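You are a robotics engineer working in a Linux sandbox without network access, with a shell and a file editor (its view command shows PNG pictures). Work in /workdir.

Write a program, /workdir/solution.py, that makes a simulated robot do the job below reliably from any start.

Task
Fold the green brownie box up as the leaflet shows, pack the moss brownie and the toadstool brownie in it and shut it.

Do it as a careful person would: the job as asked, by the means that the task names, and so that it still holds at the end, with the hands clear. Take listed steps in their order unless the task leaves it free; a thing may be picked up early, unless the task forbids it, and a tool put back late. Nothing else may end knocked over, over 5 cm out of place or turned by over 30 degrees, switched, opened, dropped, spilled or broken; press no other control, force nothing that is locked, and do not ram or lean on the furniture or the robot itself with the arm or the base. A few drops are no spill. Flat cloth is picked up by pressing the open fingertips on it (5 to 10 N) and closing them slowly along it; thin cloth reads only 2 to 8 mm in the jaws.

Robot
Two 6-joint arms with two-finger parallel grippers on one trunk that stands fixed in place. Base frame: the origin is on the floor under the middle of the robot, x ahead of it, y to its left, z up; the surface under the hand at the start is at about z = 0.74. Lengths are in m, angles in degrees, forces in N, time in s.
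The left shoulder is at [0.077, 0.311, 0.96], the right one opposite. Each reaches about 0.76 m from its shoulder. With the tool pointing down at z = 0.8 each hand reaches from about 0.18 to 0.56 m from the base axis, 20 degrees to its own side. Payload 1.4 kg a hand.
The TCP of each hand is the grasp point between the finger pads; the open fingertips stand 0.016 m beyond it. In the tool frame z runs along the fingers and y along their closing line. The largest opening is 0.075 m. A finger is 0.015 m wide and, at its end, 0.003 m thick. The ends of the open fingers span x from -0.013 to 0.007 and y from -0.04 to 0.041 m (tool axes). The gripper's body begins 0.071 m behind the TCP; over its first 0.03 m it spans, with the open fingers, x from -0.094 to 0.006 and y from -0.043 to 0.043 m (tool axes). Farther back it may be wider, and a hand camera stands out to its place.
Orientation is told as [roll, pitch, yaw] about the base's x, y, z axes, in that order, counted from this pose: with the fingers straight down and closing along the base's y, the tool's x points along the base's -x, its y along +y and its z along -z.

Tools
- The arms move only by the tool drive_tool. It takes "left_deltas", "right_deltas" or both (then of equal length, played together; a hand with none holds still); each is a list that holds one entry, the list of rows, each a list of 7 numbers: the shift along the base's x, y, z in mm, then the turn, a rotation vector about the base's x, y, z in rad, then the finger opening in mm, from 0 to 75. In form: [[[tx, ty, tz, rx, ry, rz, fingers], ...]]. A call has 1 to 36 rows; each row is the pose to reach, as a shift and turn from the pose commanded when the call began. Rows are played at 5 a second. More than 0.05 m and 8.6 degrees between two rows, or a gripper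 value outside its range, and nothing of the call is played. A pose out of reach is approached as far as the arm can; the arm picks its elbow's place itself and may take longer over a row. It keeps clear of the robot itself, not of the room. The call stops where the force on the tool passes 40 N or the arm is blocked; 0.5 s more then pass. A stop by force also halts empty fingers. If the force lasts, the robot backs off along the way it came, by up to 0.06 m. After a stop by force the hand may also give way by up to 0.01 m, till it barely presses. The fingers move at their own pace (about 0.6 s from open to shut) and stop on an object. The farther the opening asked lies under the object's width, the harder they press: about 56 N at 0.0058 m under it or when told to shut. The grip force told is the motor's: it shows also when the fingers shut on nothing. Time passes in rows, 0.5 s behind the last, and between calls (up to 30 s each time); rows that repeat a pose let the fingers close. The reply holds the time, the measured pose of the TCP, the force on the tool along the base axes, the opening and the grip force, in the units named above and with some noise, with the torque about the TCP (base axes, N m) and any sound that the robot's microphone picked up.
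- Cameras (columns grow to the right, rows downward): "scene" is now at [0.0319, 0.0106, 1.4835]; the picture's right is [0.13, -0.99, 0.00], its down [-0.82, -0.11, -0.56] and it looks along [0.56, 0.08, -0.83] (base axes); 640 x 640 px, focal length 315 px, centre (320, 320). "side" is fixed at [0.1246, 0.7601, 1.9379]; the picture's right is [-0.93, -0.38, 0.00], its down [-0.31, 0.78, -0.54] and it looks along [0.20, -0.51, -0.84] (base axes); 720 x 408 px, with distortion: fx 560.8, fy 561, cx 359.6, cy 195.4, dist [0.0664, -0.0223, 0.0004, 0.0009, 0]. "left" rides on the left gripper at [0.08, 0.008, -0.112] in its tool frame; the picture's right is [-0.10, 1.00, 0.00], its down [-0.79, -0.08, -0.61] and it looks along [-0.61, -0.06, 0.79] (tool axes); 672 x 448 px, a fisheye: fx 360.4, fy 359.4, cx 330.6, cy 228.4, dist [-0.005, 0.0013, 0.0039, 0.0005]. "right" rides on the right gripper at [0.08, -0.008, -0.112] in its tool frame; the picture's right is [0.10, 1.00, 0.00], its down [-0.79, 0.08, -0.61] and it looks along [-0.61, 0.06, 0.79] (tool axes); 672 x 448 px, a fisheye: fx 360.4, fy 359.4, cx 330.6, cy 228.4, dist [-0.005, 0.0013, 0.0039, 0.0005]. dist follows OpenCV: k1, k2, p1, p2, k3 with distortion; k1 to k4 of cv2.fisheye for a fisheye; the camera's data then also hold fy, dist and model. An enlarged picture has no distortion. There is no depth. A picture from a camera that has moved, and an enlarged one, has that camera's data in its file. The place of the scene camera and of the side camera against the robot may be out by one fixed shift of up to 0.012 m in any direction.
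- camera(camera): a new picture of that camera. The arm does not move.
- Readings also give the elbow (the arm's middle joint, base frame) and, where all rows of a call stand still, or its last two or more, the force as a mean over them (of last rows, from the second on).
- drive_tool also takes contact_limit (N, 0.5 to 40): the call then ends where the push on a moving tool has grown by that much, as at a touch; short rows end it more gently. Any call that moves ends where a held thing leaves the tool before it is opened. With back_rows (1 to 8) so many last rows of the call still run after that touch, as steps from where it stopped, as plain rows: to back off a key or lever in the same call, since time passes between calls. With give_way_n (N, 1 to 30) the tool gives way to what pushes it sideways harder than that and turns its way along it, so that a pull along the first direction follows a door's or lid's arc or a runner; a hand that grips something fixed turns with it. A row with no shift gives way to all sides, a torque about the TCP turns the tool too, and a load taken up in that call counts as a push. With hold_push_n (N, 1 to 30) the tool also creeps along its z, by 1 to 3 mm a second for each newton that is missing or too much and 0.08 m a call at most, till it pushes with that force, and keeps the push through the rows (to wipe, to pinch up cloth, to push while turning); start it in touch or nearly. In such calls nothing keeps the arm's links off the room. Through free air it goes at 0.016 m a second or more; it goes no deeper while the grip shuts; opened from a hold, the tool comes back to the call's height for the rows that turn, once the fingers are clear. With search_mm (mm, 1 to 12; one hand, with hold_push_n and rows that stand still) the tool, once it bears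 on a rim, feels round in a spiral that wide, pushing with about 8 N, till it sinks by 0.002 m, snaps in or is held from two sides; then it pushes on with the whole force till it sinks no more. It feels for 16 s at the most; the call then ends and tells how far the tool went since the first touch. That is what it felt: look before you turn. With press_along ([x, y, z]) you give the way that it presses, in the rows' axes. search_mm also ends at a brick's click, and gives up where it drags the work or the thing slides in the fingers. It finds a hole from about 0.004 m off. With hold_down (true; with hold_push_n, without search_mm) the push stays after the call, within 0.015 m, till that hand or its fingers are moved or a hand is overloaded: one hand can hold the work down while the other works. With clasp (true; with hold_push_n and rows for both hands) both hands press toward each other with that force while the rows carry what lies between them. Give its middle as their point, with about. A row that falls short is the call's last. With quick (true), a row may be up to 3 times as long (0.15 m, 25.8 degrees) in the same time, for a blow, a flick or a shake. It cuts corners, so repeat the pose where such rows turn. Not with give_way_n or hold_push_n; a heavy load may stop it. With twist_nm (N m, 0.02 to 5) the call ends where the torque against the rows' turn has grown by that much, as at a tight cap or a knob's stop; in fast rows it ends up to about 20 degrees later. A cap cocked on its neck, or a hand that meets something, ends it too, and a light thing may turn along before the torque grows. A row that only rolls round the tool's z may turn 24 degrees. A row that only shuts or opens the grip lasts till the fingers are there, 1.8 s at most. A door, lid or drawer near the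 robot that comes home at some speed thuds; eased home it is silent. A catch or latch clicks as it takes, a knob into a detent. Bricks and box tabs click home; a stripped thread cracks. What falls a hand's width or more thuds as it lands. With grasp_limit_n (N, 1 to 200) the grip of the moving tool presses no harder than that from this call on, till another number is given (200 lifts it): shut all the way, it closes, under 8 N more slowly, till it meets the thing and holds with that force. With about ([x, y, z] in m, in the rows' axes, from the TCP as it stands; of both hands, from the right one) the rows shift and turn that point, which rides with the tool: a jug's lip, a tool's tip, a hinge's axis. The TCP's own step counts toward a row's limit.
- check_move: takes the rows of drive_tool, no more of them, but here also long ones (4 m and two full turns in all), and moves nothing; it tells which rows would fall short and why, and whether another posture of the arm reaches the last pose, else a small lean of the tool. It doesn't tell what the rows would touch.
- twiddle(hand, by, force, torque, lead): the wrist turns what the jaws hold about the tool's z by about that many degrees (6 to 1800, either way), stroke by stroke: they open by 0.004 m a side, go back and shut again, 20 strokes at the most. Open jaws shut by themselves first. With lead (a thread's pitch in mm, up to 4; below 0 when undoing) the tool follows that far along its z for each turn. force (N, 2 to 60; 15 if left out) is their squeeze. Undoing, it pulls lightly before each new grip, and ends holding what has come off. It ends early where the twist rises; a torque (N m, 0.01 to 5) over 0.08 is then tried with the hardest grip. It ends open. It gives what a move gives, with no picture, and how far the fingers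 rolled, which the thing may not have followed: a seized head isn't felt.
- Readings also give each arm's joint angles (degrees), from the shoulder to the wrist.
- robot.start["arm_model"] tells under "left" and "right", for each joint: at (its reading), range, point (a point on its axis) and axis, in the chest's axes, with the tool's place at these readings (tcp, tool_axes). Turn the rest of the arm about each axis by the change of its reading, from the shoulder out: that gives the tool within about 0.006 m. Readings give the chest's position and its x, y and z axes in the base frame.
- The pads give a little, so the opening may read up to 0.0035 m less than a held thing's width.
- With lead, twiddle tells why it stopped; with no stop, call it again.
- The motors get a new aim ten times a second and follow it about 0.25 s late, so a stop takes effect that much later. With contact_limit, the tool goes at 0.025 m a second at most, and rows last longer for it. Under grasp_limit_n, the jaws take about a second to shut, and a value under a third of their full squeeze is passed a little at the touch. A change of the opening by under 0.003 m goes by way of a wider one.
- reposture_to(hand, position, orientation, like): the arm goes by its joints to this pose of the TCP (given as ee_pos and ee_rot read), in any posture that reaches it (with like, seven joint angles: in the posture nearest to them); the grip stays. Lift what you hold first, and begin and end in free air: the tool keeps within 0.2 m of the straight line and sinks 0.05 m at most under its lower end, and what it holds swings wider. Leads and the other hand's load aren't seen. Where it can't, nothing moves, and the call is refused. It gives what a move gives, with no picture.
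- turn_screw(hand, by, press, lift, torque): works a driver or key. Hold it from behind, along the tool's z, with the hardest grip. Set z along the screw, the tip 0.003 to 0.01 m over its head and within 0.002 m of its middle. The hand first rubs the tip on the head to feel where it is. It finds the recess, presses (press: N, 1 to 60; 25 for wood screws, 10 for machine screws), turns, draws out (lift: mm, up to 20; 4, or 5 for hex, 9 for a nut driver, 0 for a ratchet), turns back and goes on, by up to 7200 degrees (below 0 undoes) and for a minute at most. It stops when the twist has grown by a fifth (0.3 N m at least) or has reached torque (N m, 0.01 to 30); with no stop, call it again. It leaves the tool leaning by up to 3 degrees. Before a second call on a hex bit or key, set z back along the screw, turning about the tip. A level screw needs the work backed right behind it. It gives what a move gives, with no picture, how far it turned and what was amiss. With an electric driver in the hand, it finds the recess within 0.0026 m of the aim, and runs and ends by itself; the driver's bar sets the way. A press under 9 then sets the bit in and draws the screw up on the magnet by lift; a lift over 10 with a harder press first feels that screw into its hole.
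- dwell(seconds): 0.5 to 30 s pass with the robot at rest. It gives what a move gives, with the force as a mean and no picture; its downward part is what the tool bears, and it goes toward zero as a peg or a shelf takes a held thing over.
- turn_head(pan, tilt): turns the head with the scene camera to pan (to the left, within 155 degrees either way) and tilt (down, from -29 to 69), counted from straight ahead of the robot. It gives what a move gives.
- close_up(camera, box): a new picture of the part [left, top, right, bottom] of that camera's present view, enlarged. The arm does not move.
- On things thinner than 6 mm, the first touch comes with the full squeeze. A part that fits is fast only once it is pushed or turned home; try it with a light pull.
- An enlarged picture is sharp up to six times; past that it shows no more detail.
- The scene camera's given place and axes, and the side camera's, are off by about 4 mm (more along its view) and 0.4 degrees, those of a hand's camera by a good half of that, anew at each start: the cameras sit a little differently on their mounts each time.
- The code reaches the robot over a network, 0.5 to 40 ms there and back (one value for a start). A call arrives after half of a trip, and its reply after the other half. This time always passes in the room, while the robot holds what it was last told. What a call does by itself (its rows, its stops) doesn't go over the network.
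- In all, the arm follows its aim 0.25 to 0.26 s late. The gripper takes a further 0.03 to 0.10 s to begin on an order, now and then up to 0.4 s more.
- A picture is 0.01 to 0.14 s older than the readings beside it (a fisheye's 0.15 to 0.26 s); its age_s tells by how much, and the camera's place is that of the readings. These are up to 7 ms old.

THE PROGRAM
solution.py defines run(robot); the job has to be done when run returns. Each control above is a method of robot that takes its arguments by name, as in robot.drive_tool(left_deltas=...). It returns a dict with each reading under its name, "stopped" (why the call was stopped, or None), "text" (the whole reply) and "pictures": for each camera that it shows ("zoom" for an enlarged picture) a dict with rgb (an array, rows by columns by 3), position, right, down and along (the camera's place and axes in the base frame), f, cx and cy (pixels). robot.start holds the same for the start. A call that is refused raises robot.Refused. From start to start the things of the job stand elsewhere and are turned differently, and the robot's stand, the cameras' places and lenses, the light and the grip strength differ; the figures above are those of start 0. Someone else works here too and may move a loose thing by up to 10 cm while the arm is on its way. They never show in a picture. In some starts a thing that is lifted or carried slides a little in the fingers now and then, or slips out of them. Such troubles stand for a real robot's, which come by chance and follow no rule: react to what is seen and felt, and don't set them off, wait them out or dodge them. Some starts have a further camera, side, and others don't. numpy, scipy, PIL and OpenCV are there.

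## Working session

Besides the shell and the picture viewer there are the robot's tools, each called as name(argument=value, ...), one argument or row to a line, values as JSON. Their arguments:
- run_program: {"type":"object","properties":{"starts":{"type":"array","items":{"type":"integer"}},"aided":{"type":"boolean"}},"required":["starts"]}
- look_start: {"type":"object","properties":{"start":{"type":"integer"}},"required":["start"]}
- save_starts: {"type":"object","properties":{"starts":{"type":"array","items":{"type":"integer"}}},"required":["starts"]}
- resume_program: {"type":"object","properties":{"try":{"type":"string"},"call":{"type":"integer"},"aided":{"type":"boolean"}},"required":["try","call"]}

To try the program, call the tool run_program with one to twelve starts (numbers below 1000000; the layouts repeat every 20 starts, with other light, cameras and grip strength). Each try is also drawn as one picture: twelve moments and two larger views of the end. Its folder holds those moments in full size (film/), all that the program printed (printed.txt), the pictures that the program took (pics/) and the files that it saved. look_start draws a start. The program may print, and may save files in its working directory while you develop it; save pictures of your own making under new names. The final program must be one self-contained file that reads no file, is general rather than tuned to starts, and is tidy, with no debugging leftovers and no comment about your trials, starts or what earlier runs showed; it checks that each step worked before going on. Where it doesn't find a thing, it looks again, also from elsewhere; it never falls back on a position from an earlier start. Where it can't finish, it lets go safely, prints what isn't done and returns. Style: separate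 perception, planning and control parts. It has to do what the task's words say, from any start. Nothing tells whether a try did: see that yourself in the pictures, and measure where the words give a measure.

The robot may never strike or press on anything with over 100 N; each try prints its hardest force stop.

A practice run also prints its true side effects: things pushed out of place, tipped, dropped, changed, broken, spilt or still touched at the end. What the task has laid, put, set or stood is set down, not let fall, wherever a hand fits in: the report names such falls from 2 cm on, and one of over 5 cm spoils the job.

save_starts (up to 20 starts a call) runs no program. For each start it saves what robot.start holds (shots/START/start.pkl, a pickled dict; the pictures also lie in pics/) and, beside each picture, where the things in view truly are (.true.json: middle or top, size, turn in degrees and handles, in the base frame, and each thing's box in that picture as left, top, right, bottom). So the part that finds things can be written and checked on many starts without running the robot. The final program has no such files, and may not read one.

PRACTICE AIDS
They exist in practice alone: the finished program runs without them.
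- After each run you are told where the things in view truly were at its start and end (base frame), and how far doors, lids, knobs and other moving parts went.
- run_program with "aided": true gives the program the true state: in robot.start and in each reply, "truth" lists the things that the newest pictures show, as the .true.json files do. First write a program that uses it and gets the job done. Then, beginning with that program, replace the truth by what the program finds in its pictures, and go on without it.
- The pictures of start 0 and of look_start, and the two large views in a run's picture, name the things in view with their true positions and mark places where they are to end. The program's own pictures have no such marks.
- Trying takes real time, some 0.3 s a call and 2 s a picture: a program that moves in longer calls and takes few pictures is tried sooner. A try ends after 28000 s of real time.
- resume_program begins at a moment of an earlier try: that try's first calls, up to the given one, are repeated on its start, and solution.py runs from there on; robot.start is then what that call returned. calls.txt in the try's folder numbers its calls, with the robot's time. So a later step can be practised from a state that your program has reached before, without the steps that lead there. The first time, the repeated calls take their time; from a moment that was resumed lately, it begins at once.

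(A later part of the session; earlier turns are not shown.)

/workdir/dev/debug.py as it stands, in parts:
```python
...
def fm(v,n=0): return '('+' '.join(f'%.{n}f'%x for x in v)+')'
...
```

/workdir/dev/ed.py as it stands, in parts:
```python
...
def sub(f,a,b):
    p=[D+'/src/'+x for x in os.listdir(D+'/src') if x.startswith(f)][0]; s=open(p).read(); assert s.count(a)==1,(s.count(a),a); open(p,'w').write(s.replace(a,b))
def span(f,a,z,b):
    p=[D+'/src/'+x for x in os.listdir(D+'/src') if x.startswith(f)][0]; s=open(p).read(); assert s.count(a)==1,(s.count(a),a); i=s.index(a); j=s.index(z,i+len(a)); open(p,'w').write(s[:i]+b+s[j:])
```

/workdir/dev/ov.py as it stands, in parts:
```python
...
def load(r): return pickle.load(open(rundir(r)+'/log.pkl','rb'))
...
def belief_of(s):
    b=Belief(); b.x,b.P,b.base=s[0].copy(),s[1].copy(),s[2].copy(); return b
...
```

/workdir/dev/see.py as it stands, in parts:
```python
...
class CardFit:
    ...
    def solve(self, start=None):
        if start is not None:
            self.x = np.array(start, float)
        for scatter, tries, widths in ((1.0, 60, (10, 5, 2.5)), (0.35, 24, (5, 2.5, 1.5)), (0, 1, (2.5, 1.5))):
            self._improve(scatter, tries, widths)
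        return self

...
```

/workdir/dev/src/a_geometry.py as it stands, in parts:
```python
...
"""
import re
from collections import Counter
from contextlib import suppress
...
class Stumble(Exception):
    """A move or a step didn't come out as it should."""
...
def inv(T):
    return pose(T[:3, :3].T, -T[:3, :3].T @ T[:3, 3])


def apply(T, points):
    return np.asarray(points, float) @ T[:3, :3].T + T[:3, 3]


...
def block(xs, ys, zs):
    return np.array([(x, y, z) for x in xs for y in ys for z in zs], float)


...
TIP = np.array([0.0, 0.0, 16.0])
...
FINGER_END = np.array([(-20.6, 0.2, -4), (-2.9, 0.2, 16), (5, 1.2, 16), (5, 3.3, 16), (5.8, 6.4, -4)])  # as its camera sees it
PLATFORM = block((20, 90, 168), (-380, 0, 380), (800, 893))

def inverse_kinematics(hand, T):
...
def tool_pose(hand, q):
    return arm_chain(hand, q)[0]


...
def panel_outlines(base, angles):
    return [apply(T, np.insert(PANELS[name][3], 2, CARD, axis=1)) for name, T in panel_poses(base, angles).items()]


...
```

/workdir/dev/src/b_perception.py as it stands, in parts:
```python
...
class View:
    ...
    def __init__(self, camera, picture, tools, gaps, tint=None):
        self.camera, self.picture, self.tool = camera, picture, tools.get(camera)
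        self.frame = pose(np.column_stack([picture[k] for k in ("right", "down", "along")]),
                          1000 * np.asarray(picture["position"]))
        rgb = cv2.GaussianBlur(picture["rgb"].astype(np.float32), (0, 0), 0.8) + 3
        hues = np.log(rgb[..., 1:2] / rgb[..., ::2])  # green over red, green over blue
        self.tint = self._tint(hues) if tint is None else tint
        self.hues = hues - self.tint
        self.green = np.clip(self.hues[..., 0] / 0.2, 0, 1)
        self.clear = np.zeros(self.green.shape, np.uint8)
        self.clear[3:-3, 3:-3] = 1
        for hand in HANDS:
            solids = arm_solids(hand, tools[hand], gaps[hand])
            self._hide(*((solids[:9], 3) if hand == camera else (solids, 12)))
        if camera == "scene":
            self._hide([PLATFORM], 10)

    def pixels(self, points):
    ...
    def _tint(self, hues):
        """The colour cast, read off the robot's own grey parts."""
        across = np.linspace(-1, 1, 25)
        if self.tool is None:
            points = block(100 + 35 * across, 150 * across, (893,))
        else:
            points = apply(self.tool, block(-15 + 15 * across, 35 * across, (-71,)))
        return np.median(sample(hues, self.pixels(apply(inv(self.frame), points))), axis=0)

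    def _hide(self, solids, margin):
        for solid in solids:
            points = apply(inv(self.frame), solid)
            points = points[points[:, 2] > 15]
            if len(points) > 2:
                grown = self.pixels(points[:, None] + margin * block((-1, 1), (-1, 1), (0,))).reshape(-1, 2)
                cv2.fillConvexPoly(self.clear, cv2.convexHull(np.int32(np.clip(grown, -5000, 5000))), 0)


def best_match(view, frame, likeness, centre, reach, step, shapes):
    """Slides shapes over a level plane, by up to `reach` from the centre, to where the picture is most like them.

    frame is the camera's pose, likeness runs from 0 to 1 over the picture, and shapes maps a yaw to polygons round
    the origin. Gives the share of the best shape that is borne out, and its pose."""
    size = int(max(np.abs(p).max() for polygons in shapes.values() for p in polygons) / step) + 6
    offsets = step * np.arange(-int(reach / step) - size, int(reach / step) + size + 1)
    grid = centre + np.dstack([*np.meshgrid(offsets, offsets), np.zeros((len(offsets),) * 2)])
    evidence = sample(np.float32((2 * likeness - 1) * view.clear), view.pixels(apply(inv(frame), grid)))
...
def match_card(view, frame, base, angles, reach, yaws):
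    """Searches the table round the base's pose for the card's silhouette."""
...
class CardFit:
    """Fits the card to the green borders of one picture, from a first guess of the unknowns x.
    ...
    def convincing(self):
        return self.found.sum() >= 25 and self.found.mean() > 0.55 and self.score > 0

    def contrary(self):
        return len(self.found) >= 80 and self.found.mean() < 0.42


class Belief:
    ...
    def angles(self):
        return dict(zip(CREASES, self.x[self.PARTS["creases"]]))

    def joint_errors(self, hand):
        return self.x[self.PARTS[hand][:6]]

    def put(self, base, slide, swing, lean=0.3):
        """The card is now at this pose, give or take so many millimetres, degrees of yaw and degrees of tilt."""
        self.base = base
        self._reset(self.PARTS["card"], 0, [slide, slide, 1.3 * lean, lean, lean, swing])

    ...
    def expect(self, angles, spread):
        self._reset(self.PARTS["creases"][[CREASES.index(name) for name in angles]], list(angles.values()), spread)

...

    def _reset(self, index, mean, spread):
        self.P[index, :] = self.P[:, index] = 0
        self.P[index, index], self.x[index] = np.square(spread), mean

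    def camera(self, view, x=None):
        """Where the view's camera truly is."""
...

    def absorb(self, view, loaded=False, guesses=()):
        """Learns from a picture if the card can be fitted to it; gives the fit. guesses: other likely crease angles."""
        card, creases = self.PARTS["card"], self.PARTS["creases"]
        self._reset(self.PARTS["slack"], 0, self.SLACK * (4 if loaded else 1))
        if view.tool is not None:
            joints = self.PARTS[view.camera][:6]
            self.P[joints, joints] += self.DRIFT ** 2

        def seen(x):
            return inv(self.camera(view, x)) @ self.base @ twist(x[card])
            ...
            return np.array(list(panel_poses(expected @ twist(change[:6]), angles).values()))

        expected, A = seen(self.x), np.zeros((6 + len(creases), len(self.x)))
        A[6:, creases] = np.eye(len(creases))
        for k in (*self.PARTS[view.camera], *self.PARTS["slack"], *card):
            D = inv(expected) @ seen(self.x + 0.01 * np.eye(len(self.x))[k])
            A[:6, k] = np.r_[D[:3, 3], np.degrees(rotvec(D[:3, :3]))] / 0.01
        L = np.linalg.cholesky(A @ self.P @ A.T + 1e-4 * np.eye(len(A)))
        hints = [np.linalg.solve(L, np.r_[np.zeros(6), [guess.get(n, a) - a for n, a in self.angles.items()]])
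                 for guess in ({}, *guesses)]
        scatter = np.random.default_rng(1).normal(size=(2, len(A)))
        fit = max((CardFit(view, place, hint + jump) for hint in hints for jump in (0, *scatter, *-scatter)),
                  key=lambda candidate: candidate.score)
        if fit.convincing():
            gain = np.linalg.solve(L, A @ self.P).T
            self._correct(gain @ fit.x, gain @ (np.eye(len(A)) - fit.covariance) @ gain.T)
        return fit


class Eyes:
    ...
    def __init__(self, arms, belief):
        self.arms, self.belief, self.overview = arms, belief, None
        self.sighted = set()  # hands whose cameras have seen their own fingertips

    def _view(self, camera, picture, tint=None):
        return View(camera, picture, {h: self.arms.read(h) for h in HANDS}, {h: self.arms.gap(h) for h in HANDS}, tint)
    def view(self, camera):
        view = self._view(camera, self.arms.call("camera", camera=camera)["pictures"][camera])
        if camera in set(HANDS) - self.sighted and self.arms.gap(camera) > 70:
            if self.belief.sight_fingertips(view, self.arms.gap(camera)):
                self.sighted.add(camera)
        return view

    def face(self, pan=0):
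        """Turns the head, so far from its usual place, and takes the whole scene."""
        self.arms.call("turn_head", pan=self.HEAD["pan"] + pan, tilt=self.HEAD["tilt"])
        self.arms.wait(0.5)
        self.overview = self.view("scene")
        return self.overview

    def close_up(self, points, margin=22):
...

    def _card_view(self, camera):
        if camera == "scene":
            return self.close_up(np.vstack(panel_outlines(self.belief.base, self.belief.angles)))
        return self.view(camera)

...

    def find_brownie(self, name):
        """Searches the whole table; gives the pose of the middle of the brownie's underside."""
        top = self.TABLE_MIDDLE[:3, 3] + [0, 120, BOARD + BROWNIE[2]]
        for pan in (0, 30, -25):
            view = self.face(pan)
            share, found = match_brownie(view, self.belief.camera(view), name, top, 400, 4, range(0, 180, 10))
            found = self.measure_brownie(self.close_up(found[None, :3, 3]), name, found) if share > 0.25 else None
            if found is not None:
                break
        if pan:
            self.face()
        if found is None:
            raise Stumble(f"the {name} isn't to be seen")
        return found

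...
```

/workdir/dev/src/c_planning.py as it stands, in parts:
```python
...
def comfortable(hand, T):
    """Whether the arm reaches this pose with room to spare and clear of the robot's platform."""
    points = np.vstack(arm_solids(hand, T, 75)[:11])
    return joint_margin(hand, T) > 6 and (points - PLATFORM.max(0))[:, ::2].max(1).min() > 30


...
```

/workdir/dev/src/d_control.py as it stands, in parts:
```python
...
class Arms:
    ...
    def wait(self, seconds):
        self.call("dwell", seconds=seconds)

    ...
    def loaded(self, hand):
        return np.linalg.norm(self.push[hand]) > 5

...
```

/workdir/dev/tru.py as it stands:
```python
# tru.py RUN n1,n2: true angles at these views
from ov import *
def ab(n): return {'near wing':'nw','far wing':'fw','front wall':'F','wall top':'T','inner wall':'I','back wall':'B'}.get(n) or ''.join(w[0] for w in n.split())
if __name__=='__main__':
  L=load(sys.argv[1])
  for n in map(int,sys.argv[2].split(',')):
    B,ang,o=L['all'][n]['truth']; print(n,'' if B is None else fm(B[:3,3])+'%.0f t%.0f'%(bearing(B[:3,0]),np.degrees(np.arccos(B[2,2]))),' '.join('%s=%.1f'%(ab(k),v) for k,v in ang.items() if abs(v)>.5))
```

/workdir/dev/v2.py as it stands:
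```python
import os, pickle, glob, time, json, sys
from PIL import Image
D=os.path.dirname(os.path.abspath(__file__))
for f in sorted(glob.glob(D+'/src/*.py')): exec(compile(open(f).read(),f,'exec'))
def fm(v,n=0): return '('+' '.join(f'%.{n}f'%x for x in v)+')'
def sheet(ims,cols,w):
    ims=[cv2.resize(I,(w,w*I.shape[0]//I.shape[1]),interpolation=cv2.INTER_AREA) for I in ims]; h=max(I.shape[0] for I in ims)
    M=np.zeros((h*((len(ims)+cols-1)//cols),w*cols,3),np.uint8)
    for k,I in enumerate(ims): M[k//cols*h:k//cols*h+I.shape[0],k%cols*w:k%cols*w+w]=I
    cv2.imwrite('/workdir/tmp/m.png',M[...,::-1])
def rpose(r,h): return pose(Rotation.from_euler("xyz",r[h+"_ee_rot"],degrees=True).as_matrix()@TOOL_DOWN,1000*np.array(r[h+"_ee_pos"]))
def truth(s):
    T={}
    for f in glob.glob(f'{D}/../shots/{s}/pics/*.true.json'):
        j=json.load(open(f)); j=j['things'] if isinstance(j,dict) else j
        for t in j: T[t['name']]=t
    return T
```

View /workdir/tmp/m.png

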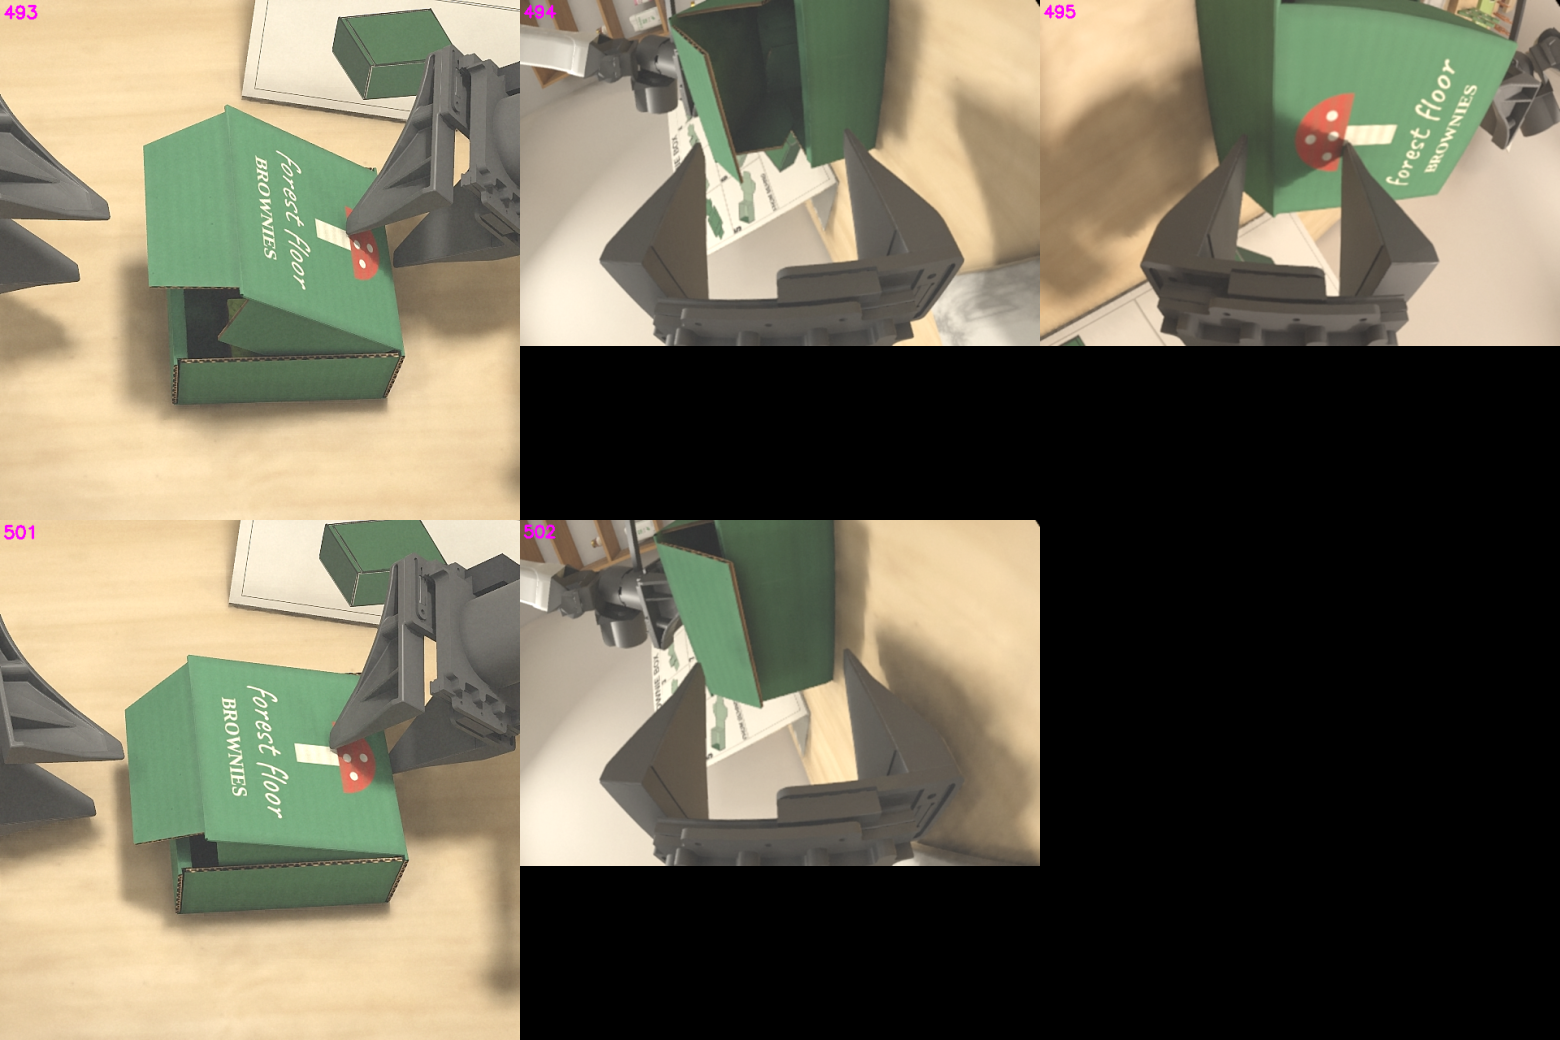

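```bash
cd /workdir/dev; tail -32 ../runs/052_start16/log.txt | grep -v jaws | cut -c1-170; echo; tail -16 ../runs/051_start13/log.txt | grep -v jaws | cut -c1-170; python3 - <<'EOF'
from tru import *
for r in ('051_start13','052_start16'):
    L=load(r)
    for n in sorted(L['all'])[-7:]:
        B,ang,o=L['all'][n]['truth']; print(r,n,' '.join('%s=%.1f'%(ab(k),v) for k,v in ang.items() if k in('back wall','lid','flap','near wing','far wing','front wall')))
EOF
sed -n '/^def close/,$p' lid.py | cut -c1-220 | head -24
```

```text
443 744s  #443 L ok 147*0.70 (405 -123)2 mv0 err(-8 -5 1)-0.6 t0/0 T=86~3/84 I=100~3/96
443 744s !! <run_path>.Stumble: the flap didn't go in ['tuck_lid:1654']
451 761s look recover:1244 
453 762s  #453 S ok 524*0.95 (404 -122)2 mv1 err(-9 -5 0)-0.6 t0/0 B=50~1 l=44~1/45 f=56~1/55
453 762s =>  F=90 T=86 I=100 B=50 l=44 f=56 ns=91 nw=94 nfe=90 nbe=91 fs=91 fw=93 ffe=90 fbe=90
453 762s == tuck the lid in
454 768s look tuck_lid:1629>approach:1190 l g8 F(-4 2 4)
456 769s  #456 L ok 366*0.87 (404 -123)2 mv0 err(-9 -6 0)-0.6 t0/0 I=100~3/96
460 781s look tuck_lid:1639 
464 782s  #462 S ok 324*0.83 (405 -124)2 mv1 err(-8 -6 1)-0.7 t0/0 T=86~3/84 I=100~3/96 B=87~0/85 l=64~1/65
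464 782s  #463 L ok 162*0.85 (405 -123)3 mv1 err(-8 -5 1)-0.5 t0/0 T=87~3/84 I=99~3/96
464 782s  #464 R ok 79*0.99 (405 -123)3 mv0 err(-8 -5 1)-0.5 t0/0 T=87~3/84 I=99~3/96
468 791s look tuck_lid:1652 
471 792s  #470 S ok 313*0.81 (405 -129)4 mv6 err(-7 -5 0)-0.5 t0/0 T=87~3/84 I=99~3/96 l=78~1/78 f=96~2/96
471 792s  #471 L ok 99*0.85 (404 -129)5 mv0 err(-8 -5 1)-0.5 t0/0 T=87~3/84 I=99~3/96
472 797s =>  F=90 T=87 I=99 B=88 l=78 f=97 ns=91 nw=94 nfe=90 nbe=91 fs=91 fw=93 ffe=90 fbe=90
472 797s == press the lid shut
472 797s !! <run_path>.Stumble: injected ['g:1783']
480 812s look recover:1244 
482 813s  #482 S ok 367*0.81 (404 -128)5 mv1 err(-8 -5 0)-0.5 t0/0 
482 813s =>  F=90 T=87 I=99 B=88 l=78 f=97 ns=91 nw=94 nfe=90 nbe=91 fs=91 fw=93 ffe=90 fbe=90
482 813s == press the lid shut
483 819s look press_lid:1660>approach:1190 l g11 F(-0 -0 3)
485 820s  #485 L ok 156*0.76 (404 -128)4 mv0 err(-8 -5 0)-0.5 t0/0 T=87~3/84 I=99~3/96
491 853s look press_lid:1671 
493 854s  #493 S ok 371*0.95 (405 -129)5 mv0 err(-8 -6 0)-1.4 t0/0 l=91~1 f=89~4
493 854s =>  F=90 T=87 I=99 B=90 l=91 f=89 ns=91 nw=94 nfe=90 nbe=91 fs=91 fw=93 ffe=90 fbe=90
493 854s end left (-1.6 -0.2 1.0 -1.0 2.2 -0.0) right (-0.1 0.4 0.5 1.4 -2.1 -0.3)

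499 810s  #499 toadstool brownie (427 -120 743)0 true (431 -118 743)0 t0
499 810s =>  F=90 T=83 I=103 B=37 f=55 ns=90 nw=94 nfe=90 nbe=90 fs=91 fw=91 ffe=90 fbe=89
499 810s == shut the lid
500 815s look shut_lid:1612>approach:1177 l g12 F(-4 3 5)
502 816s  #502 L ok 309*0.84 (401 -104)-1 mv1 err(-3 -2 1)-0.2 t0/0 T=83~5/81 I=103~5/98
506 827s look shut_lid:1622 
510 828s  #508 S ok 333*0.78 (402 -106)-1 mv2 err(-2 -2 1)+0.2 t0/0 T=83~5/81 I=103~5/98 B=92~0/90
510 828s  #509 L ok 176*0.78 (402 -106)-1 mv1 err(-2 -2 1)+0.5 t0/0 T=84~4/81 I=102~4/98
510 828s  #510 R ok 115*0.79 (401 -105)-0 mv1 err(-3 -1 1)+0.5 t0/0 T=84~4/81 I=102~4/98
513 836s look shut_lid:1632 
516 837s  #515 S ok 314*0.81 (403 -110)-0 mv5 err(-2 -2 0)-0.4 t0/0 T=84~4/81 I=102~4/98 B=89~1/89 l=71~1/70 f=99~2/99
516 837s  #516 L ok 117*0.73 (403 -110)-0 mv1 err(-2 -2 1)-0.3 t0/0 T=84~4/81 I=102~4/98
523 873s look shut_lid:1644 
525 874s  #525 S ok 343*0.89 (403 -114)1 mv5 err(-2 -2 0)-0.1 t0/0 T=85~4 I=101~4 l=92~1
525 874s =>  F=90 T=85 I=101 B=89 l=92 f=90 ns=90 nw=94 nfe=90 nbe=90 fs=91 fw=91 ffe=90 fbe=89
525 874s end left (0.4 0.1 0.7 -0.0 -1.4 -2.1) right (0.1 -0.0 0.5 -0.1 -0.7 0.5)
051_start13 502 F=89.6 f=55.1 B=37.1
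051_start13 508 B=90.4 l=62.1 f=55.1 fw=91.1 F=89.6 nw=93.4
051_start13 509 B=90.4 l=62.2 f=55.1 fw=91.1 F=89.6 nw=93.4
051_start13 510 B=90.4 l=62.2 f=55.1 fw=91.1 F=89.6 nw=93.4
051_start13 515 B=88.7 F=89.6 l=70.1 f=99.3 fw=91.1 nw=93.4
051_start13 516 B=88.7 F=89.6 l=70.1 f=99.3 fw=91.1 nw=93.4
051_start13 525 B=88.1
052_start16 463 B=85.3 l=64.8 f=54.7 fw=92.3 nw=92.8 F=89.6
052_start16 464 B=85.3 l=64.8 f=54.7 fw=92.3 nw=92.8 F=89.6
052_start16 470 B=86.8 l=77.6 F=89.6 f=96.2 fw=92.2
052_start16 471 B=86.8 l=77.6 F=89.6 f=96.2 fw=92.2
052_start16 482 B=86.8 nw=92.7
052_start16 485 f=96.2 l=77.6 nw=92.7 fw=92.2 F=89.6 B=86.8
052_start16 493 B=88.1
def close(s):
    a=s.a; B=s.B.copy(); b=s.ang['back wall']+s.ang['lid']/3; fence=lambda y,z=35:jaws(B,y,z,25,-1,0,-15,-10)
    s.go('left',fence(90),0,110); s.snap('left','fence'); a.move(left=[Step(fence(74))])
    P=lid_pusher(B,b,0,20,30,22); through(s,'right',[jaws(B,-260,220,70,1,30,25,-10),jaws(B,-250,100,35,1,30,25,-10),P],30); s.snap('right','behind'); s.look('behind',*LP)
    for q in RAISE[2:]:
        a.move(right=[Step(lid_pusher(B,*q),q[3],push=2*B[:3,:3]@[0,*-U(270-q[0]-q[1])],rows=5)],free=False); s.look('push %d %d'%q[:2],(0,0,60),75)
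    s.snap('right','pushed'); B=s.B.copy()
    a.move(left=[Step(fence(115)),Step(flap_pusher(B,115,150),50)]); s.snap('left','front'); s.look('front',(0,0,60),75)
    a.move(left=[Step(flap_pusher(B,66,150))]); s.snap('left','front')
    for y,z,f in ((66,118,1),(60,108,4),(54,100,7),(54,88,7),(54,74,7)):
        a.move(left=[Step(flap_pusher(B,y,z),push=f*B[:3,:3]@[0,-1,-.2],rows=3)],free=False); s.look('flap %d %d %s'%(y,z,fm(apply(inv(s.B)@a.pose('left'),[0,-25,16]))),(0,0,60),75); s.snap('left','flap')
    a.move(left=[Step(flap_pusher(B,95,76),rows=4)],free=False); s.look('let go',(0,0,60),75)
    top=lambda z:jaws(s.B,40,z,60,-1,0,0,-15)
    a.move(left=[Step(flap_pusher(B,95,150),0),Step(top(125))]); s.snap('left','over lid')
    a.move(left=[Step(top(85),rows=5)],free=False); s.look('press',(0,0,60),75)
    a.move(left=[Step(top(66),rows=5),Step(top(66),push=[0,0,-14],rows=5)],free=False); s.look('press',(0,0,60),75)
    a.move(right=[Step(a.pose('right')@back(60))],free=False); a.call('dwell',seconds=15); s.look('held',(0,0,60),75)
    a.move(left=[Step(top(66),rows=3),Step(top(120),rows=5)],free=False); s.look('free',(0,0,60),75)
    s.park('left'); s.park('right'); a.call('dwell',seconds=10); s.look('end',(0,0,60),60)
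```

```bash
cd /workdir/dev; python3 t11.py 052_start{0,1,3,4,6,9,12,16} | cut -c1-170; cat > t13.py <<'EOF'
# t13.py RUN..: clicks
from ov import *
for r in sys.argv[1:]:
    L=load(r); o=''
    for n,name,k,rep,wh in L['calls']:
        if 'click_wall' in wh and 'approach' not in wh and 'left_deltas' in k:
            B=belief_of([w for w in L['views'] if w['n']<=n][-1]['after']); h='left'
            T=inv(B.base)@tool_pose(h,inverse_kinematics(h,rpose(rep,h))+B.joint_errors(h))
            o+=' %s%.0f%s'%(fm(apply(T,TIP)[1:]),rep['left_contact_force'][2],'*' if 'heard' in rep else '')
    print(r[-2:],o,'cpu %.2f n%d'%(np.mean([w['cpu'] for w in L['views']]),len(L['views'])))
EOF
python3 t13.py 051_start{13,8,1} 052_start{0,1,4,6,12,16}; grep -c . /dev/null; for s in 0 6 12 16; do grep -E '==' ../runs/052_start$s/log.txt | awk '{printf "%s ",$2}'; echo; done
```

```text
052_start0
43 n 0> 9.4 n7 i(67 3.4) o(141 -2.6) g75 F(-1 23) | i(67 -0.5) o(141 -2.7) g75 F(5 19) | i(69 -0.5) o(136 -2.5) g67 F(5 21) G16 | i(76 2.1) o(125 34.6) g59 F(2 16) G15 mv
75 f 0> 8.9 n7 i(62 1.8) o(136 -5.6) g75 F(-1 23) | i(60 -2.5) o(135 -6.2) g75 F(6 22) | i(61 -2.6) o(130 -5.9) g70 F(5 24) G16 | i(69 0.5) o(111 27.6) g51 F(-0 15) G0 mv
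052_start1
46 n 0> 2.3 n6 i(67 3.2) o(142 -2.9) g75 F(-1 23) | i(67 -0.4) o(142 -2.9) g75 F(4 20) | i(72 -0.5) o(137 -2.7) g65 F(5 19) G16 | i(78 1.0) o(122 29.1) g52 F(0 13) G0 mv 
65 n 2>10.5 n7 i(66 3.3) o(141 -2.7) g75 F(0 24) | i(65 0.1) o(140 -2.3) g75 F(4 19) | i(70 -0.2) o(136 -2.2) g66 F(4 20) G17 | i(78 4.4) o(124 34.8) g55 F(2 15) G13 mv (
113 f 0> 0.2 n6 i(60 0.4) o(134 -7.2) g75 F(1 23) | i(59 -3.4) o(134 -7.0) g75 F(6 22) | i(61 -3.7) o(131 -7.1) g71 F(6 23) G18 | i(65 -1.0) o(109 25.9) g51 F(-2 20) G0 m
132 f 0> 2.6 n7 i(61 1.4) o(136 -6.2) g75 F(-1 23) | i(61 -3.0) o(135 -6.3) g74 F(6 24) | i(62 -2.9) o(131 -6.1) g70 F(5 23) G18 | i(67 -0.2) o(111 27.7) g53 F(-0 17) G0 
151 f 3> 9.4 n6 i(62 2.1) o(136 -5.2) g74 F(-3 23) | i(60 -2.7) o(134 -6.3) g74 F(3 24) | i(63 -2.9) o(132 -6.1) g69 F(5 23) G19 | i(70 0.8) o(119 32.1) g58 F(1 17) G18 m
052_start3
44 n 0> 7.3 n7 i(68 3.5) o(142 -2.4) g75 F(-1 22) | i(67 0.1) o(142 -2.3) g75 F(4 18) | i(70 -0.2) o(137 -2.4) g67 F(5 18) G16 | i(76 1.4) o(120 30.2) g53 F(1 13) G0 mv (
75 f 0> 4.5 n7 i(62 0.8) o(136 -6.5) g75 F(-2 23) | i(60 -4.1) o(134 -7.5) g75 F(7 22) | i(61 -4.2) o(131 -7.4) g70 F(6 23) G16 | i(65 0.4) o(111 28.7) g54 F(-1 18) G0 mv
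95 f 4>11.2 n8 i(60 1.1) o(134 -7.1) g74 F(-1 23) | i(58 -3.4) o(133 -6.8) g74 F(5 23) | i(60 -3.6) o(130 -6.8) g71 F(4 24) G17 | i(67 1.6) o(117 33.3) g59 F(1 15) G16 mv
052_start4
34 n 0>10.3 n6 i(66 4.2) o(141 -1.8) g75 F(2 26) | i(66 0.5) o(141 -2.1) g75 F(3 20) | i(69 0.3) o(137 -2.1) g68 F(3 22) G16 | i(79 1.4) o(121 29.5) g51 F(1 12) G0 mv (4 
65 f 0>12.2 n7 i(61 -0.3) o(135 -7.9) g75 F(1 22) | i(60 -4.6) o(135 -7.9) g75 F(5 24) | i(61 -4.6) o(132 -7.9) g71 F(5 24) G16 | i(68 0.5) o(116 31.4) g57 F(-1 17) G0 mv
052_start6
36 n 0> 5.4 n7 i(68 3.1) o(143 -2.8) g75 F(-1 22) | i(67 -0.3) o(142 -2.7) g75 F(4 17) | i(71 -0.5) o(138 -2.7) g67 F(5 19) G16 | i(80 0.9) o(122 28.7) g51 F(5 13) G0 mv 
56 n 5>14.3 n8 i(66 3.8) o(141 -2.2) g75 F(-0 22) | i(66 -0.5) o(140 -2.4) g75 F(7 18) | i(70 -0.3) o(136 -1.8) g65 F(5 18) G16 | i(76 2.4) o(124 34.2) g57 F(3 13) G12 mv
88 f 0> 7.1 n7 i(60 -0.5) o(134 -8.3) g75 F(1 22) | i(59 -5.2) o(134 -8.5) g75 F(7 23) | i(60 -5.3) o(131 -8.6) g72 F(4 24) G16 | i(65 -0.0) o(110 28.2) g53 F(-1 20) G0 m
052_start9
37 n 0>11.2 n8 i(67 3.1) o(141 -3.1) g75 F(1 21) | i(66 -1.7) o(141 -3.3) g75 F(6 20) | i(68 -1.6) o(137 -3.2) g69 F(7 20) G17 | i(74 -1.0) o(120 29.0) g54 F(-0 14) G0 mv
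72 f 0>11.5 n8 i(62 -2.1) o(136 -9.9) g75 F(-4 21) | i(60 -7.5) o(134 -10.7) g75 F(5 21) | i(63 -6.9) o(133 -9.8) g70 F(5 20) G17 | i(69 -1.1) o(114 27.5) g53 F(1 14) G0 
052_start12
61 n 0> 7.5 n7 i(66 3.9) o(141 -2.2) g75 F(1 24) | i(65 0.1) o(140 -2.0) g75 F(4 19) | i(68 -0.1) o(137 -2.0) g69 F(3 20) G17 | i(75 3.5) o(117 31.1) g51 F(1 12) G0 mv (3
91 f 0> 6.0 n6 i(61 1.8) o(135 -5.8) g75 F(-1 24) | i(60 -2.5) o(134 -6.3) g74 F(8 24) | i(61 -2.4) o(130 -6.1) g69 F(9 23) G17 | i(67 0.2) o(110 26.8) g51 F(0 17) G0 mv 
110 f 6>14.6 n7 i(61 1.8) o(135 -5.9) g74 F(-2 24) | i(60 -2.5) o(134 -6.5) g74 F(5 24) | i(62 -2.7) o(130 -6.4) g69 F(7 25) G17 | i(69 0.2) o(119 32.1) g59 F(2 15) G17 m
052_start16
45 n 0> 8.3 n7 i(67 3.0) o(142 -2.9) g75 F(2 23) | i(67 -0.9) o(141 -3.0) g75 F(6 18) | i(69 -0.8) o(137 -2.8) g68 F(7 17) G17 | i(76 0.7) o(120 29.7) g53 F(3 13) G0 mv (
76 f 0>11.5 n6 i(61 0.3) o(135 -7.0) g74 F(-2 21) | i(59 -4.4) o(133 -8.1) g74 F(9 23) | i(60 -4.2) o(131 -7.8) g70 F(4 22) G16 | i(67 -0.0) o(112 28.5) g53 F(-1 15) G0 m
13  (58 17)-1 (56 19)-0 (57 18)3 (57 16)16 (57 16)16 (57 14)13* (56 16)2 (56 16)1 (68 74)-3 cpu 0.33 n101
t8  (65 18)-0 (62 20)-2 (62 18)2 (63 16)15 (62 16)16 (63 10)13* (62 12)2 (62 9)-0 (63 80)-3 cpu 0.35 n130
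t1  cpu 0.32 n107
t0  (65 20)0 (63 21)1 (63 20)5 (64 18)17 (64 18)16 (65 6)11* (63 7)0 (63 8)0 (68 77)-3 cpu 0.34 n86
t1  (61 24)1 (60 23)3 (62 23)3 (62 21)15 (62 20)14 (62 19)12* (62 20)4 (62 18)-0 (70 73)-2 cpu 0.37 n115
t4  (66 20)0 (61 22)-1 (61 20)2 (60 18)15 (60 18)15 (60 18)16 (62 14)24 (60 20)4 (56 20)2 (65 81)-3 (65 24)1 (65 24)2 (65 23)2 (65 21)13 (65 21)13 (64 20)12 (64 1)16* (64 5)3 (62 4)-0 (69 78)-3 cpu 0.36 n96
t6  (68 17)-0 (65 18)-1 (64 18)1 (64 15)17 (64 15)15 (64 11)13* (64 10)0 (65 8)-0 (65 78)-2 cpu 0.39 n108
12  (62 15)-1 (61 17)-0 (65 15)5 (64 12)17 (64 12)15 (66 4)12* (65 6)1 (65 6)0 (68 79)-2 cpu 0.39 n119
16  (62 19)1 (61 21)0 (62 20)4 (62 17)17 (63 17)17 (63 13)13* (62 15)1 (62 15)-1 (69 78)-3 cpu 0.40 n102
0
0s 5s 63s 108s 156s 201s 247s 277s 307s 337s 383s 406s 465s 502s 541s 573s 619s 656s 
0s 5s 54s 81s 126s 177s 223s 270s 300s 330s 360s 408s 431s 489s 507s 577s 609s 656s 697s 745s 794s 841s 
0s 6s 87s 131s 157s 207s 252s 300s 330s 360s 390s 437s 459s 518s 558s 589s 634s 671s 718s 766s 814s 879s 
0s 6s 66s 111s 161s 206s 253s 282s 312s 343s 388s 411s 469s 508s 526s 581s 628s 667s 713s 762s 797s 813s 
```

```bash
cd /workdir/dev; cp -r src old/src_052; cat ed.py
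python3 - <<'EOF'
from ed import *
sub('a_','import re\n','import copy\nimport re\n')
# platform mask
sub('b_','''        if camera == "scene":
            self._hide([PLATFORM], 10)
''','''        self._hide_platform()
''')
sub('b_','''                cv2.fillConvexPoly(self.clear, cv2.convexHull(np.int32(np.clip(grown, -5000, 5000))), 0)
''','''                cv2.fillConvexPoly(self.clear, cv2.convexHull(np.int32(np.clip(grown, -5000, 5000))), 0)

    def _hide_platform(self):
        p, eye = self.picture, self.frame[:3, 3]
        across = np.float32((np.dstack(np.indices(self.clear.shape)[::-1]) - [p["cx"], p["cy"]]) / p["f"])
        angle = np.linalg.norm(across, axis=2) * (p.get("model") == "fisheye") + 1e-6
        rays = np.dstack([across, angle / np.tan(angle)]) @ self.frame[:3, :3].T
        for z in PLATFORM_LEVELS:
            distance = (z - eye[2]) / (rays[..., 2] + 1e-9)
            self.clear[(distance > 0) & (eye[0] + distance * rays[..., 0] < PLATFORM_EDGE + 10)] = 0
''')
sub('a_','PLATFORM = block((20, 90, 168), (-380, 0, 380), (800, 893))','PLATFORM_EDGE, PLATFORM_LEVELS = 168.0, (800.0, 893.0)  # the slab that the arms stand on')
sub('b_','150 * across, (893,))','150 * across, PLATFORM_LEVELS[1:])')
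sub('c_','(points - PLATFORM.max(0))[:, ::2].max(1).min() > 30','(points[:, ::2] - [PLATFORM_EDGE, PLATFORM_LEVELS[1]]).max(1).min() > 30')
# rivals
sub('b_','''    def _reset(self, index, mean, spread):''','''    def rivals(self, guesses):
        """A copy of this belief, and one more for each guess at the crease angles that differs from it."""
        twins = [copy.deepcopy(self)]
        for guess in guesses:
            if all(any(abs(angle - twin.angles[name]) > 14 for name, angle in guess.items()) for twin in twins):
                twins.append(copy.deepcopy(self))
                twins[-1].expect(guess, 9)
        return twins

    def adopt(self, rival):
        self.x, self.P, self.base = rival.x, rival.P, rival.base

    def _reset(self, index, mean, spread):''')
sub('b_','''    def absorb(self, view, loaded=False, guesses=()):
        """Learns from a picture if the card can be fitted to it; gives the fit. guesses: other likely crease angles."""''','''    def absorb(self, view, loaded):
        """Learns from a picture if the card can be fitted to it; gives the fit."""''')
span('b_','        hints = [np.linalg.solve(L','        if fit.convincing():','''        scatter = np.random.default_rng(1).normal(size=(2, len(A)))
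        fit = max((CardFit(view, place, jump) for jump in (np.zeros(len(A)), *scatter, *-scatter)),
                  key=lambda candidate: candidate.score)
''')
sub('b_','''        self.sighted = set()  # hands whose cameras have seen their own fingertips
''','''        self.sighted = set()  # hands whose cameras have seen their own fingertips
        self.doubts = []      # the angles that creases would have if the step in hand had gone wrong
''')
span('b_','    def _card_view(self, camera):','    def find_brownie(self, name):','''    def _card_view(self, camera, belief):
        if camera == "scene":
            return self.close_up(np.vstack(panel_outlines(belief.base, belief.angles)))
        return self.view(camera)

    def _likeliest(self, rivals, views):
        """The rival that explains the views best once it has learned from them, and its fits; the first is favoured."""
        trials = [(twin, [twin.absorb(view, view.tool is not None and self.arms.loaded(view.camera)) for view in views])
                  for twin in copy.deepcopy(rivals)]
        scores = [sum(fit.score for fit in fits if len(fit.found)) for _, fits in trials]
        return trials[np.argmax(np.add(scores, 2 * np.eye(len(scores))[0]))]

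    def _settle(self, rivals, views):
        winner, fits = self._likeliest(rivals, views)
        if not any(fit.convincing() for fit in fits) or any(fit.contrary() for fit in fits):
            return False
        self.belief.adopt(winner)
        return True

    def _search(self, rivals, overview, near, reach, swing, views=()):
        shares, yaws = [], range(-swing, swing + 1, 4)
        for rival in rivals:
            share, base = match_card(overview, rival.camera(overview), near, rival.angles, reach, yaws)
            rival.put(base, 10, 4)
            shares.append(share)
        return max(shares) > 0.2 and self._settle(rivals, [self._card_view("scene", rivals[np.argmax(shares)]), *views])

    def look(self, *cameras, guesses=()):
        """Measures the card with these cameras, and searches for it if it isn't where it should be.

        guesses are other angles that its creases may have."""
        self.arms.wait(0.5)  # a picture is older than the readings beside it
        views = [self._card_view(camera, self.belief) for camera in cameras]
        rivals = self.belief.rivals([*guesses, *self.doubts])
        if self._settle(rivals, views):
            return
        if "scene" not in cameras and self._settle(rivals, [self._card_view("scene", self.belief), *views]):
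            return
        level, views = self.belief.base[2, 2] > 0.99, [view for view in views if view.tool is not None]
        if not (level and self._search(rivals, self.view("scene"), self.belief.base, 140, 40, views)):
            raise Stumble("the card doesn't look as it should")

    def find_card(self):
        """Searches the whole table, with the hands out of the way."""
        for pan in (0, -25, 25):
            if self._search(self.belief.rivals(self.doubts), self.face(pan), self.TABLE_MIDDLE, 350, 180):
                return self.face() if pan else None
        raise Stumble("the card isn't to be seen")

''')
EOF
grep -n "PLATFORM\b" *.py src/*.py | head; cat v2.py | head -40; cat dry.py | head -70
```

```text
import os
D=os.path.dirname(os.path.abspath(__file__))
def sub(f,a,b):
    p=[D+'/src/'+x for x in os.listdir(D+'/src') if x.startswith(f)][0]; s=open(p).read(); assert s.count(a)==1,(s.count(a),a); open(p,'w').write(s.replace(a,b))
def span(f,a,z,b):
    p=[D+'/src/'+x for x in os.listdir(D+'/src') if x.startswith(f)][0]; s=open(p).read(); assert s.count(a)==1,(s.count(a),a); i=s.index(a); j=s.index(z,i+len(a)); open(p,'w').write(s[:i]+b+s[j:])
import os, pickle, glob, time, json, sys
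from PIL import Image
D=os.path.dirname(os.path.abspath(__file__))
for f in sorted(glob.glob(D+'/src/*.py')): exec(compile(open(f).read(),f,'exec'))
def fm(v,n=0): return '('+' '.join(f'%.{n}f'%x for x in v)+')'
def sheet(ims,cols,w):
    ims=[cv2.resize(I,(w,w*I.shape[0]//I.shape[1]),interpolation=cv2.INTER_AREA) for I in ims]; h=max(I.shape[0] for I in ims)
    M=np.zeros((h*((len(ims)+cols-1)//cols),w*cols,3),np.uint8)
    for k,I in enumerate(ims): M[k//cols*h:k//cols*h+I.shape[0],k%cols*w:k%cols*w+w]=I
    cv2.imwrite('/workdir/tmp/m.png',M[...,::-1])
def rpose(r,h): return pose(Rotation.from_euler("xyz",r[h+"_ee_rot"],degrees=True).as_matrix()@TOOL_DOWN,1000*np.array(r[h+"_ee_pos"]))
def truth(s):
    T={}
    for f in glob.glob(f'{D}/../shots/{s}/pics/*.true.json'):
        j=json.load(open(f)); j=j['things'] if isinstance(j,dict) else j
        for t in j: T[t['name']]=t
    return T
# kinematic dry run: perfect arm, belief follows expectations; reports margins, hand gaps, platform and card clearance per stage
import off
from v2 import *
class Fake:
    class Refused(Exception): pass
    def __init__(s,st):
        r=pickle.load(open(f'{D}/../shots/{st}/start.pkl','rb')); s.T={h:rpose(r,h) for h in HANDS}; s.g={h:75 for h in HANDS}; s.t=0; s.start=s.rep(); s.rows=[]; s.shut=2
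    def rep(s):
        r={'stopped':None}
        for h in HANDS:
            r[h+'_ee_pos']=s.T[h][:3,3]/1000; r[h+'_ee_rot']=Rotation.from_matrix(s.T[h][:3,:3]@TOOL_DOWN).as_euler('xyz',degrees=True); r[h+'_finger_gap']=s.g[h]/1000; r[h+'_contact_force']=[0,0,-1]; r[h+'_moment']=[0,0,0]
        return r
    def dwell(s,seconds): s.t+=seconds; return s.rep()
    def drive_tool(s,**k):
        A=dict(s.T); ds={h:k[h+'_deltas'][0] for h in HANDS if h+'_deltas' in k}
        for i in range(len(next(iter(ds.values())))):
            for h,d in ds.items():
                s.T[h]=pose(Rotation.from_rotvec(d[i][3:6]).as_matrix()@A[h][:3,:3],A[h][:3,3]+d[i][:3]); s.g[h]=d[i][6] or WID.get(stage[0][:4],2)*(h=='left' or stage[0][:4] not in WID)+2*(h=='right' and stage[0][:4] in WID)
            f=sys._getframe(); ls=[]
            while f:
                if f.f_code.co_filename.endswith('e_job.py'): ls.append(f.f_lineno)
                f=f.f_back
            s.rows.append((dict(s.T),dict(s.g),list(ds),ls[-1],job.belief.base,job.belief.angles)); s.t+=.2
        s.t+=.5; return s.rep()
WID={'clic':9,'wing':9,'flap':9,'pack':45}; stage=['']
Arms.STIFFNESS=Arms.STIFFNESS*1e4; Arms.DEAD_BAND=Arms.DEAD_BAND*0
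st=int(sys.argv[1]); T=truth(st); robot=Fake(st); job=Job(robot); t=T['green brownie box']; placed=set()
def brown(n):
    if n in placed: return job.belief.base@pose(p=BERTHS[n][:3,3])
    return pose(turn(Z,T[n]['yaw']),np.array(T[n]['centre'])*1000-[0,0,10])
job.eyes.find_card=lambda:job.belief.put(on_table(*np.array(t['centre'][:2])*1000,t['yaw']-180),1,1)
job.eyes.look=lambda *c,**k:robot.dwell(1.5); job.eyes.find_brownie=brown; job.eyes.view=lambda c:None; job.eyes.measure_brownie=lambda v,n,near,r:near
c0=job.carry; job.carry=lambda n,b:(c0(n,b),placed.add(n))
only=sys.argv[2].split(',') if len(sys.argv)>2 else ['']
for name,done,step,cr in job.stages():
    stage[0]='wing' if 'wing' in name else 'flap' if 'flap' in name else name; robot.rows=[]
    for i in range(2):
        if not done(): step(); job.arms.heard+='click'*('click' in name)
    if any(o in name for o in only):
        R=robot.rows[::2]; w=lambda f:'%.0f@%d'%min((f(r),r[3]) for r in R)
        def cg(r,ign):
            if r[4] is None: return 99
            return min([99]+[v for h in r[2] for k,v in off.box_gaps(r[0][h],r[1][h],r[4],r[5],skip=40).items() if k in ign])
        print(f'{name:28s} t{robot.t:4.0f} done={done()} joint',w(lambda r:min(joint_margin(h,r[0][h]) for h in r[2])),'hands',w(lambda r:off.hands_gap(r[0]['left'],r[1]['left'],r[0]['right'],r[1]['right'])),'body',w(lambda r:min(off.body_gap(h,r[0][h]) for h in r[2])),'card',w(lambda r:cg(r,PANELS)),'table',w(lambda r:cg(r,['table'])))
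    if name.startswith(only[-1]) and only[-1]: break
```

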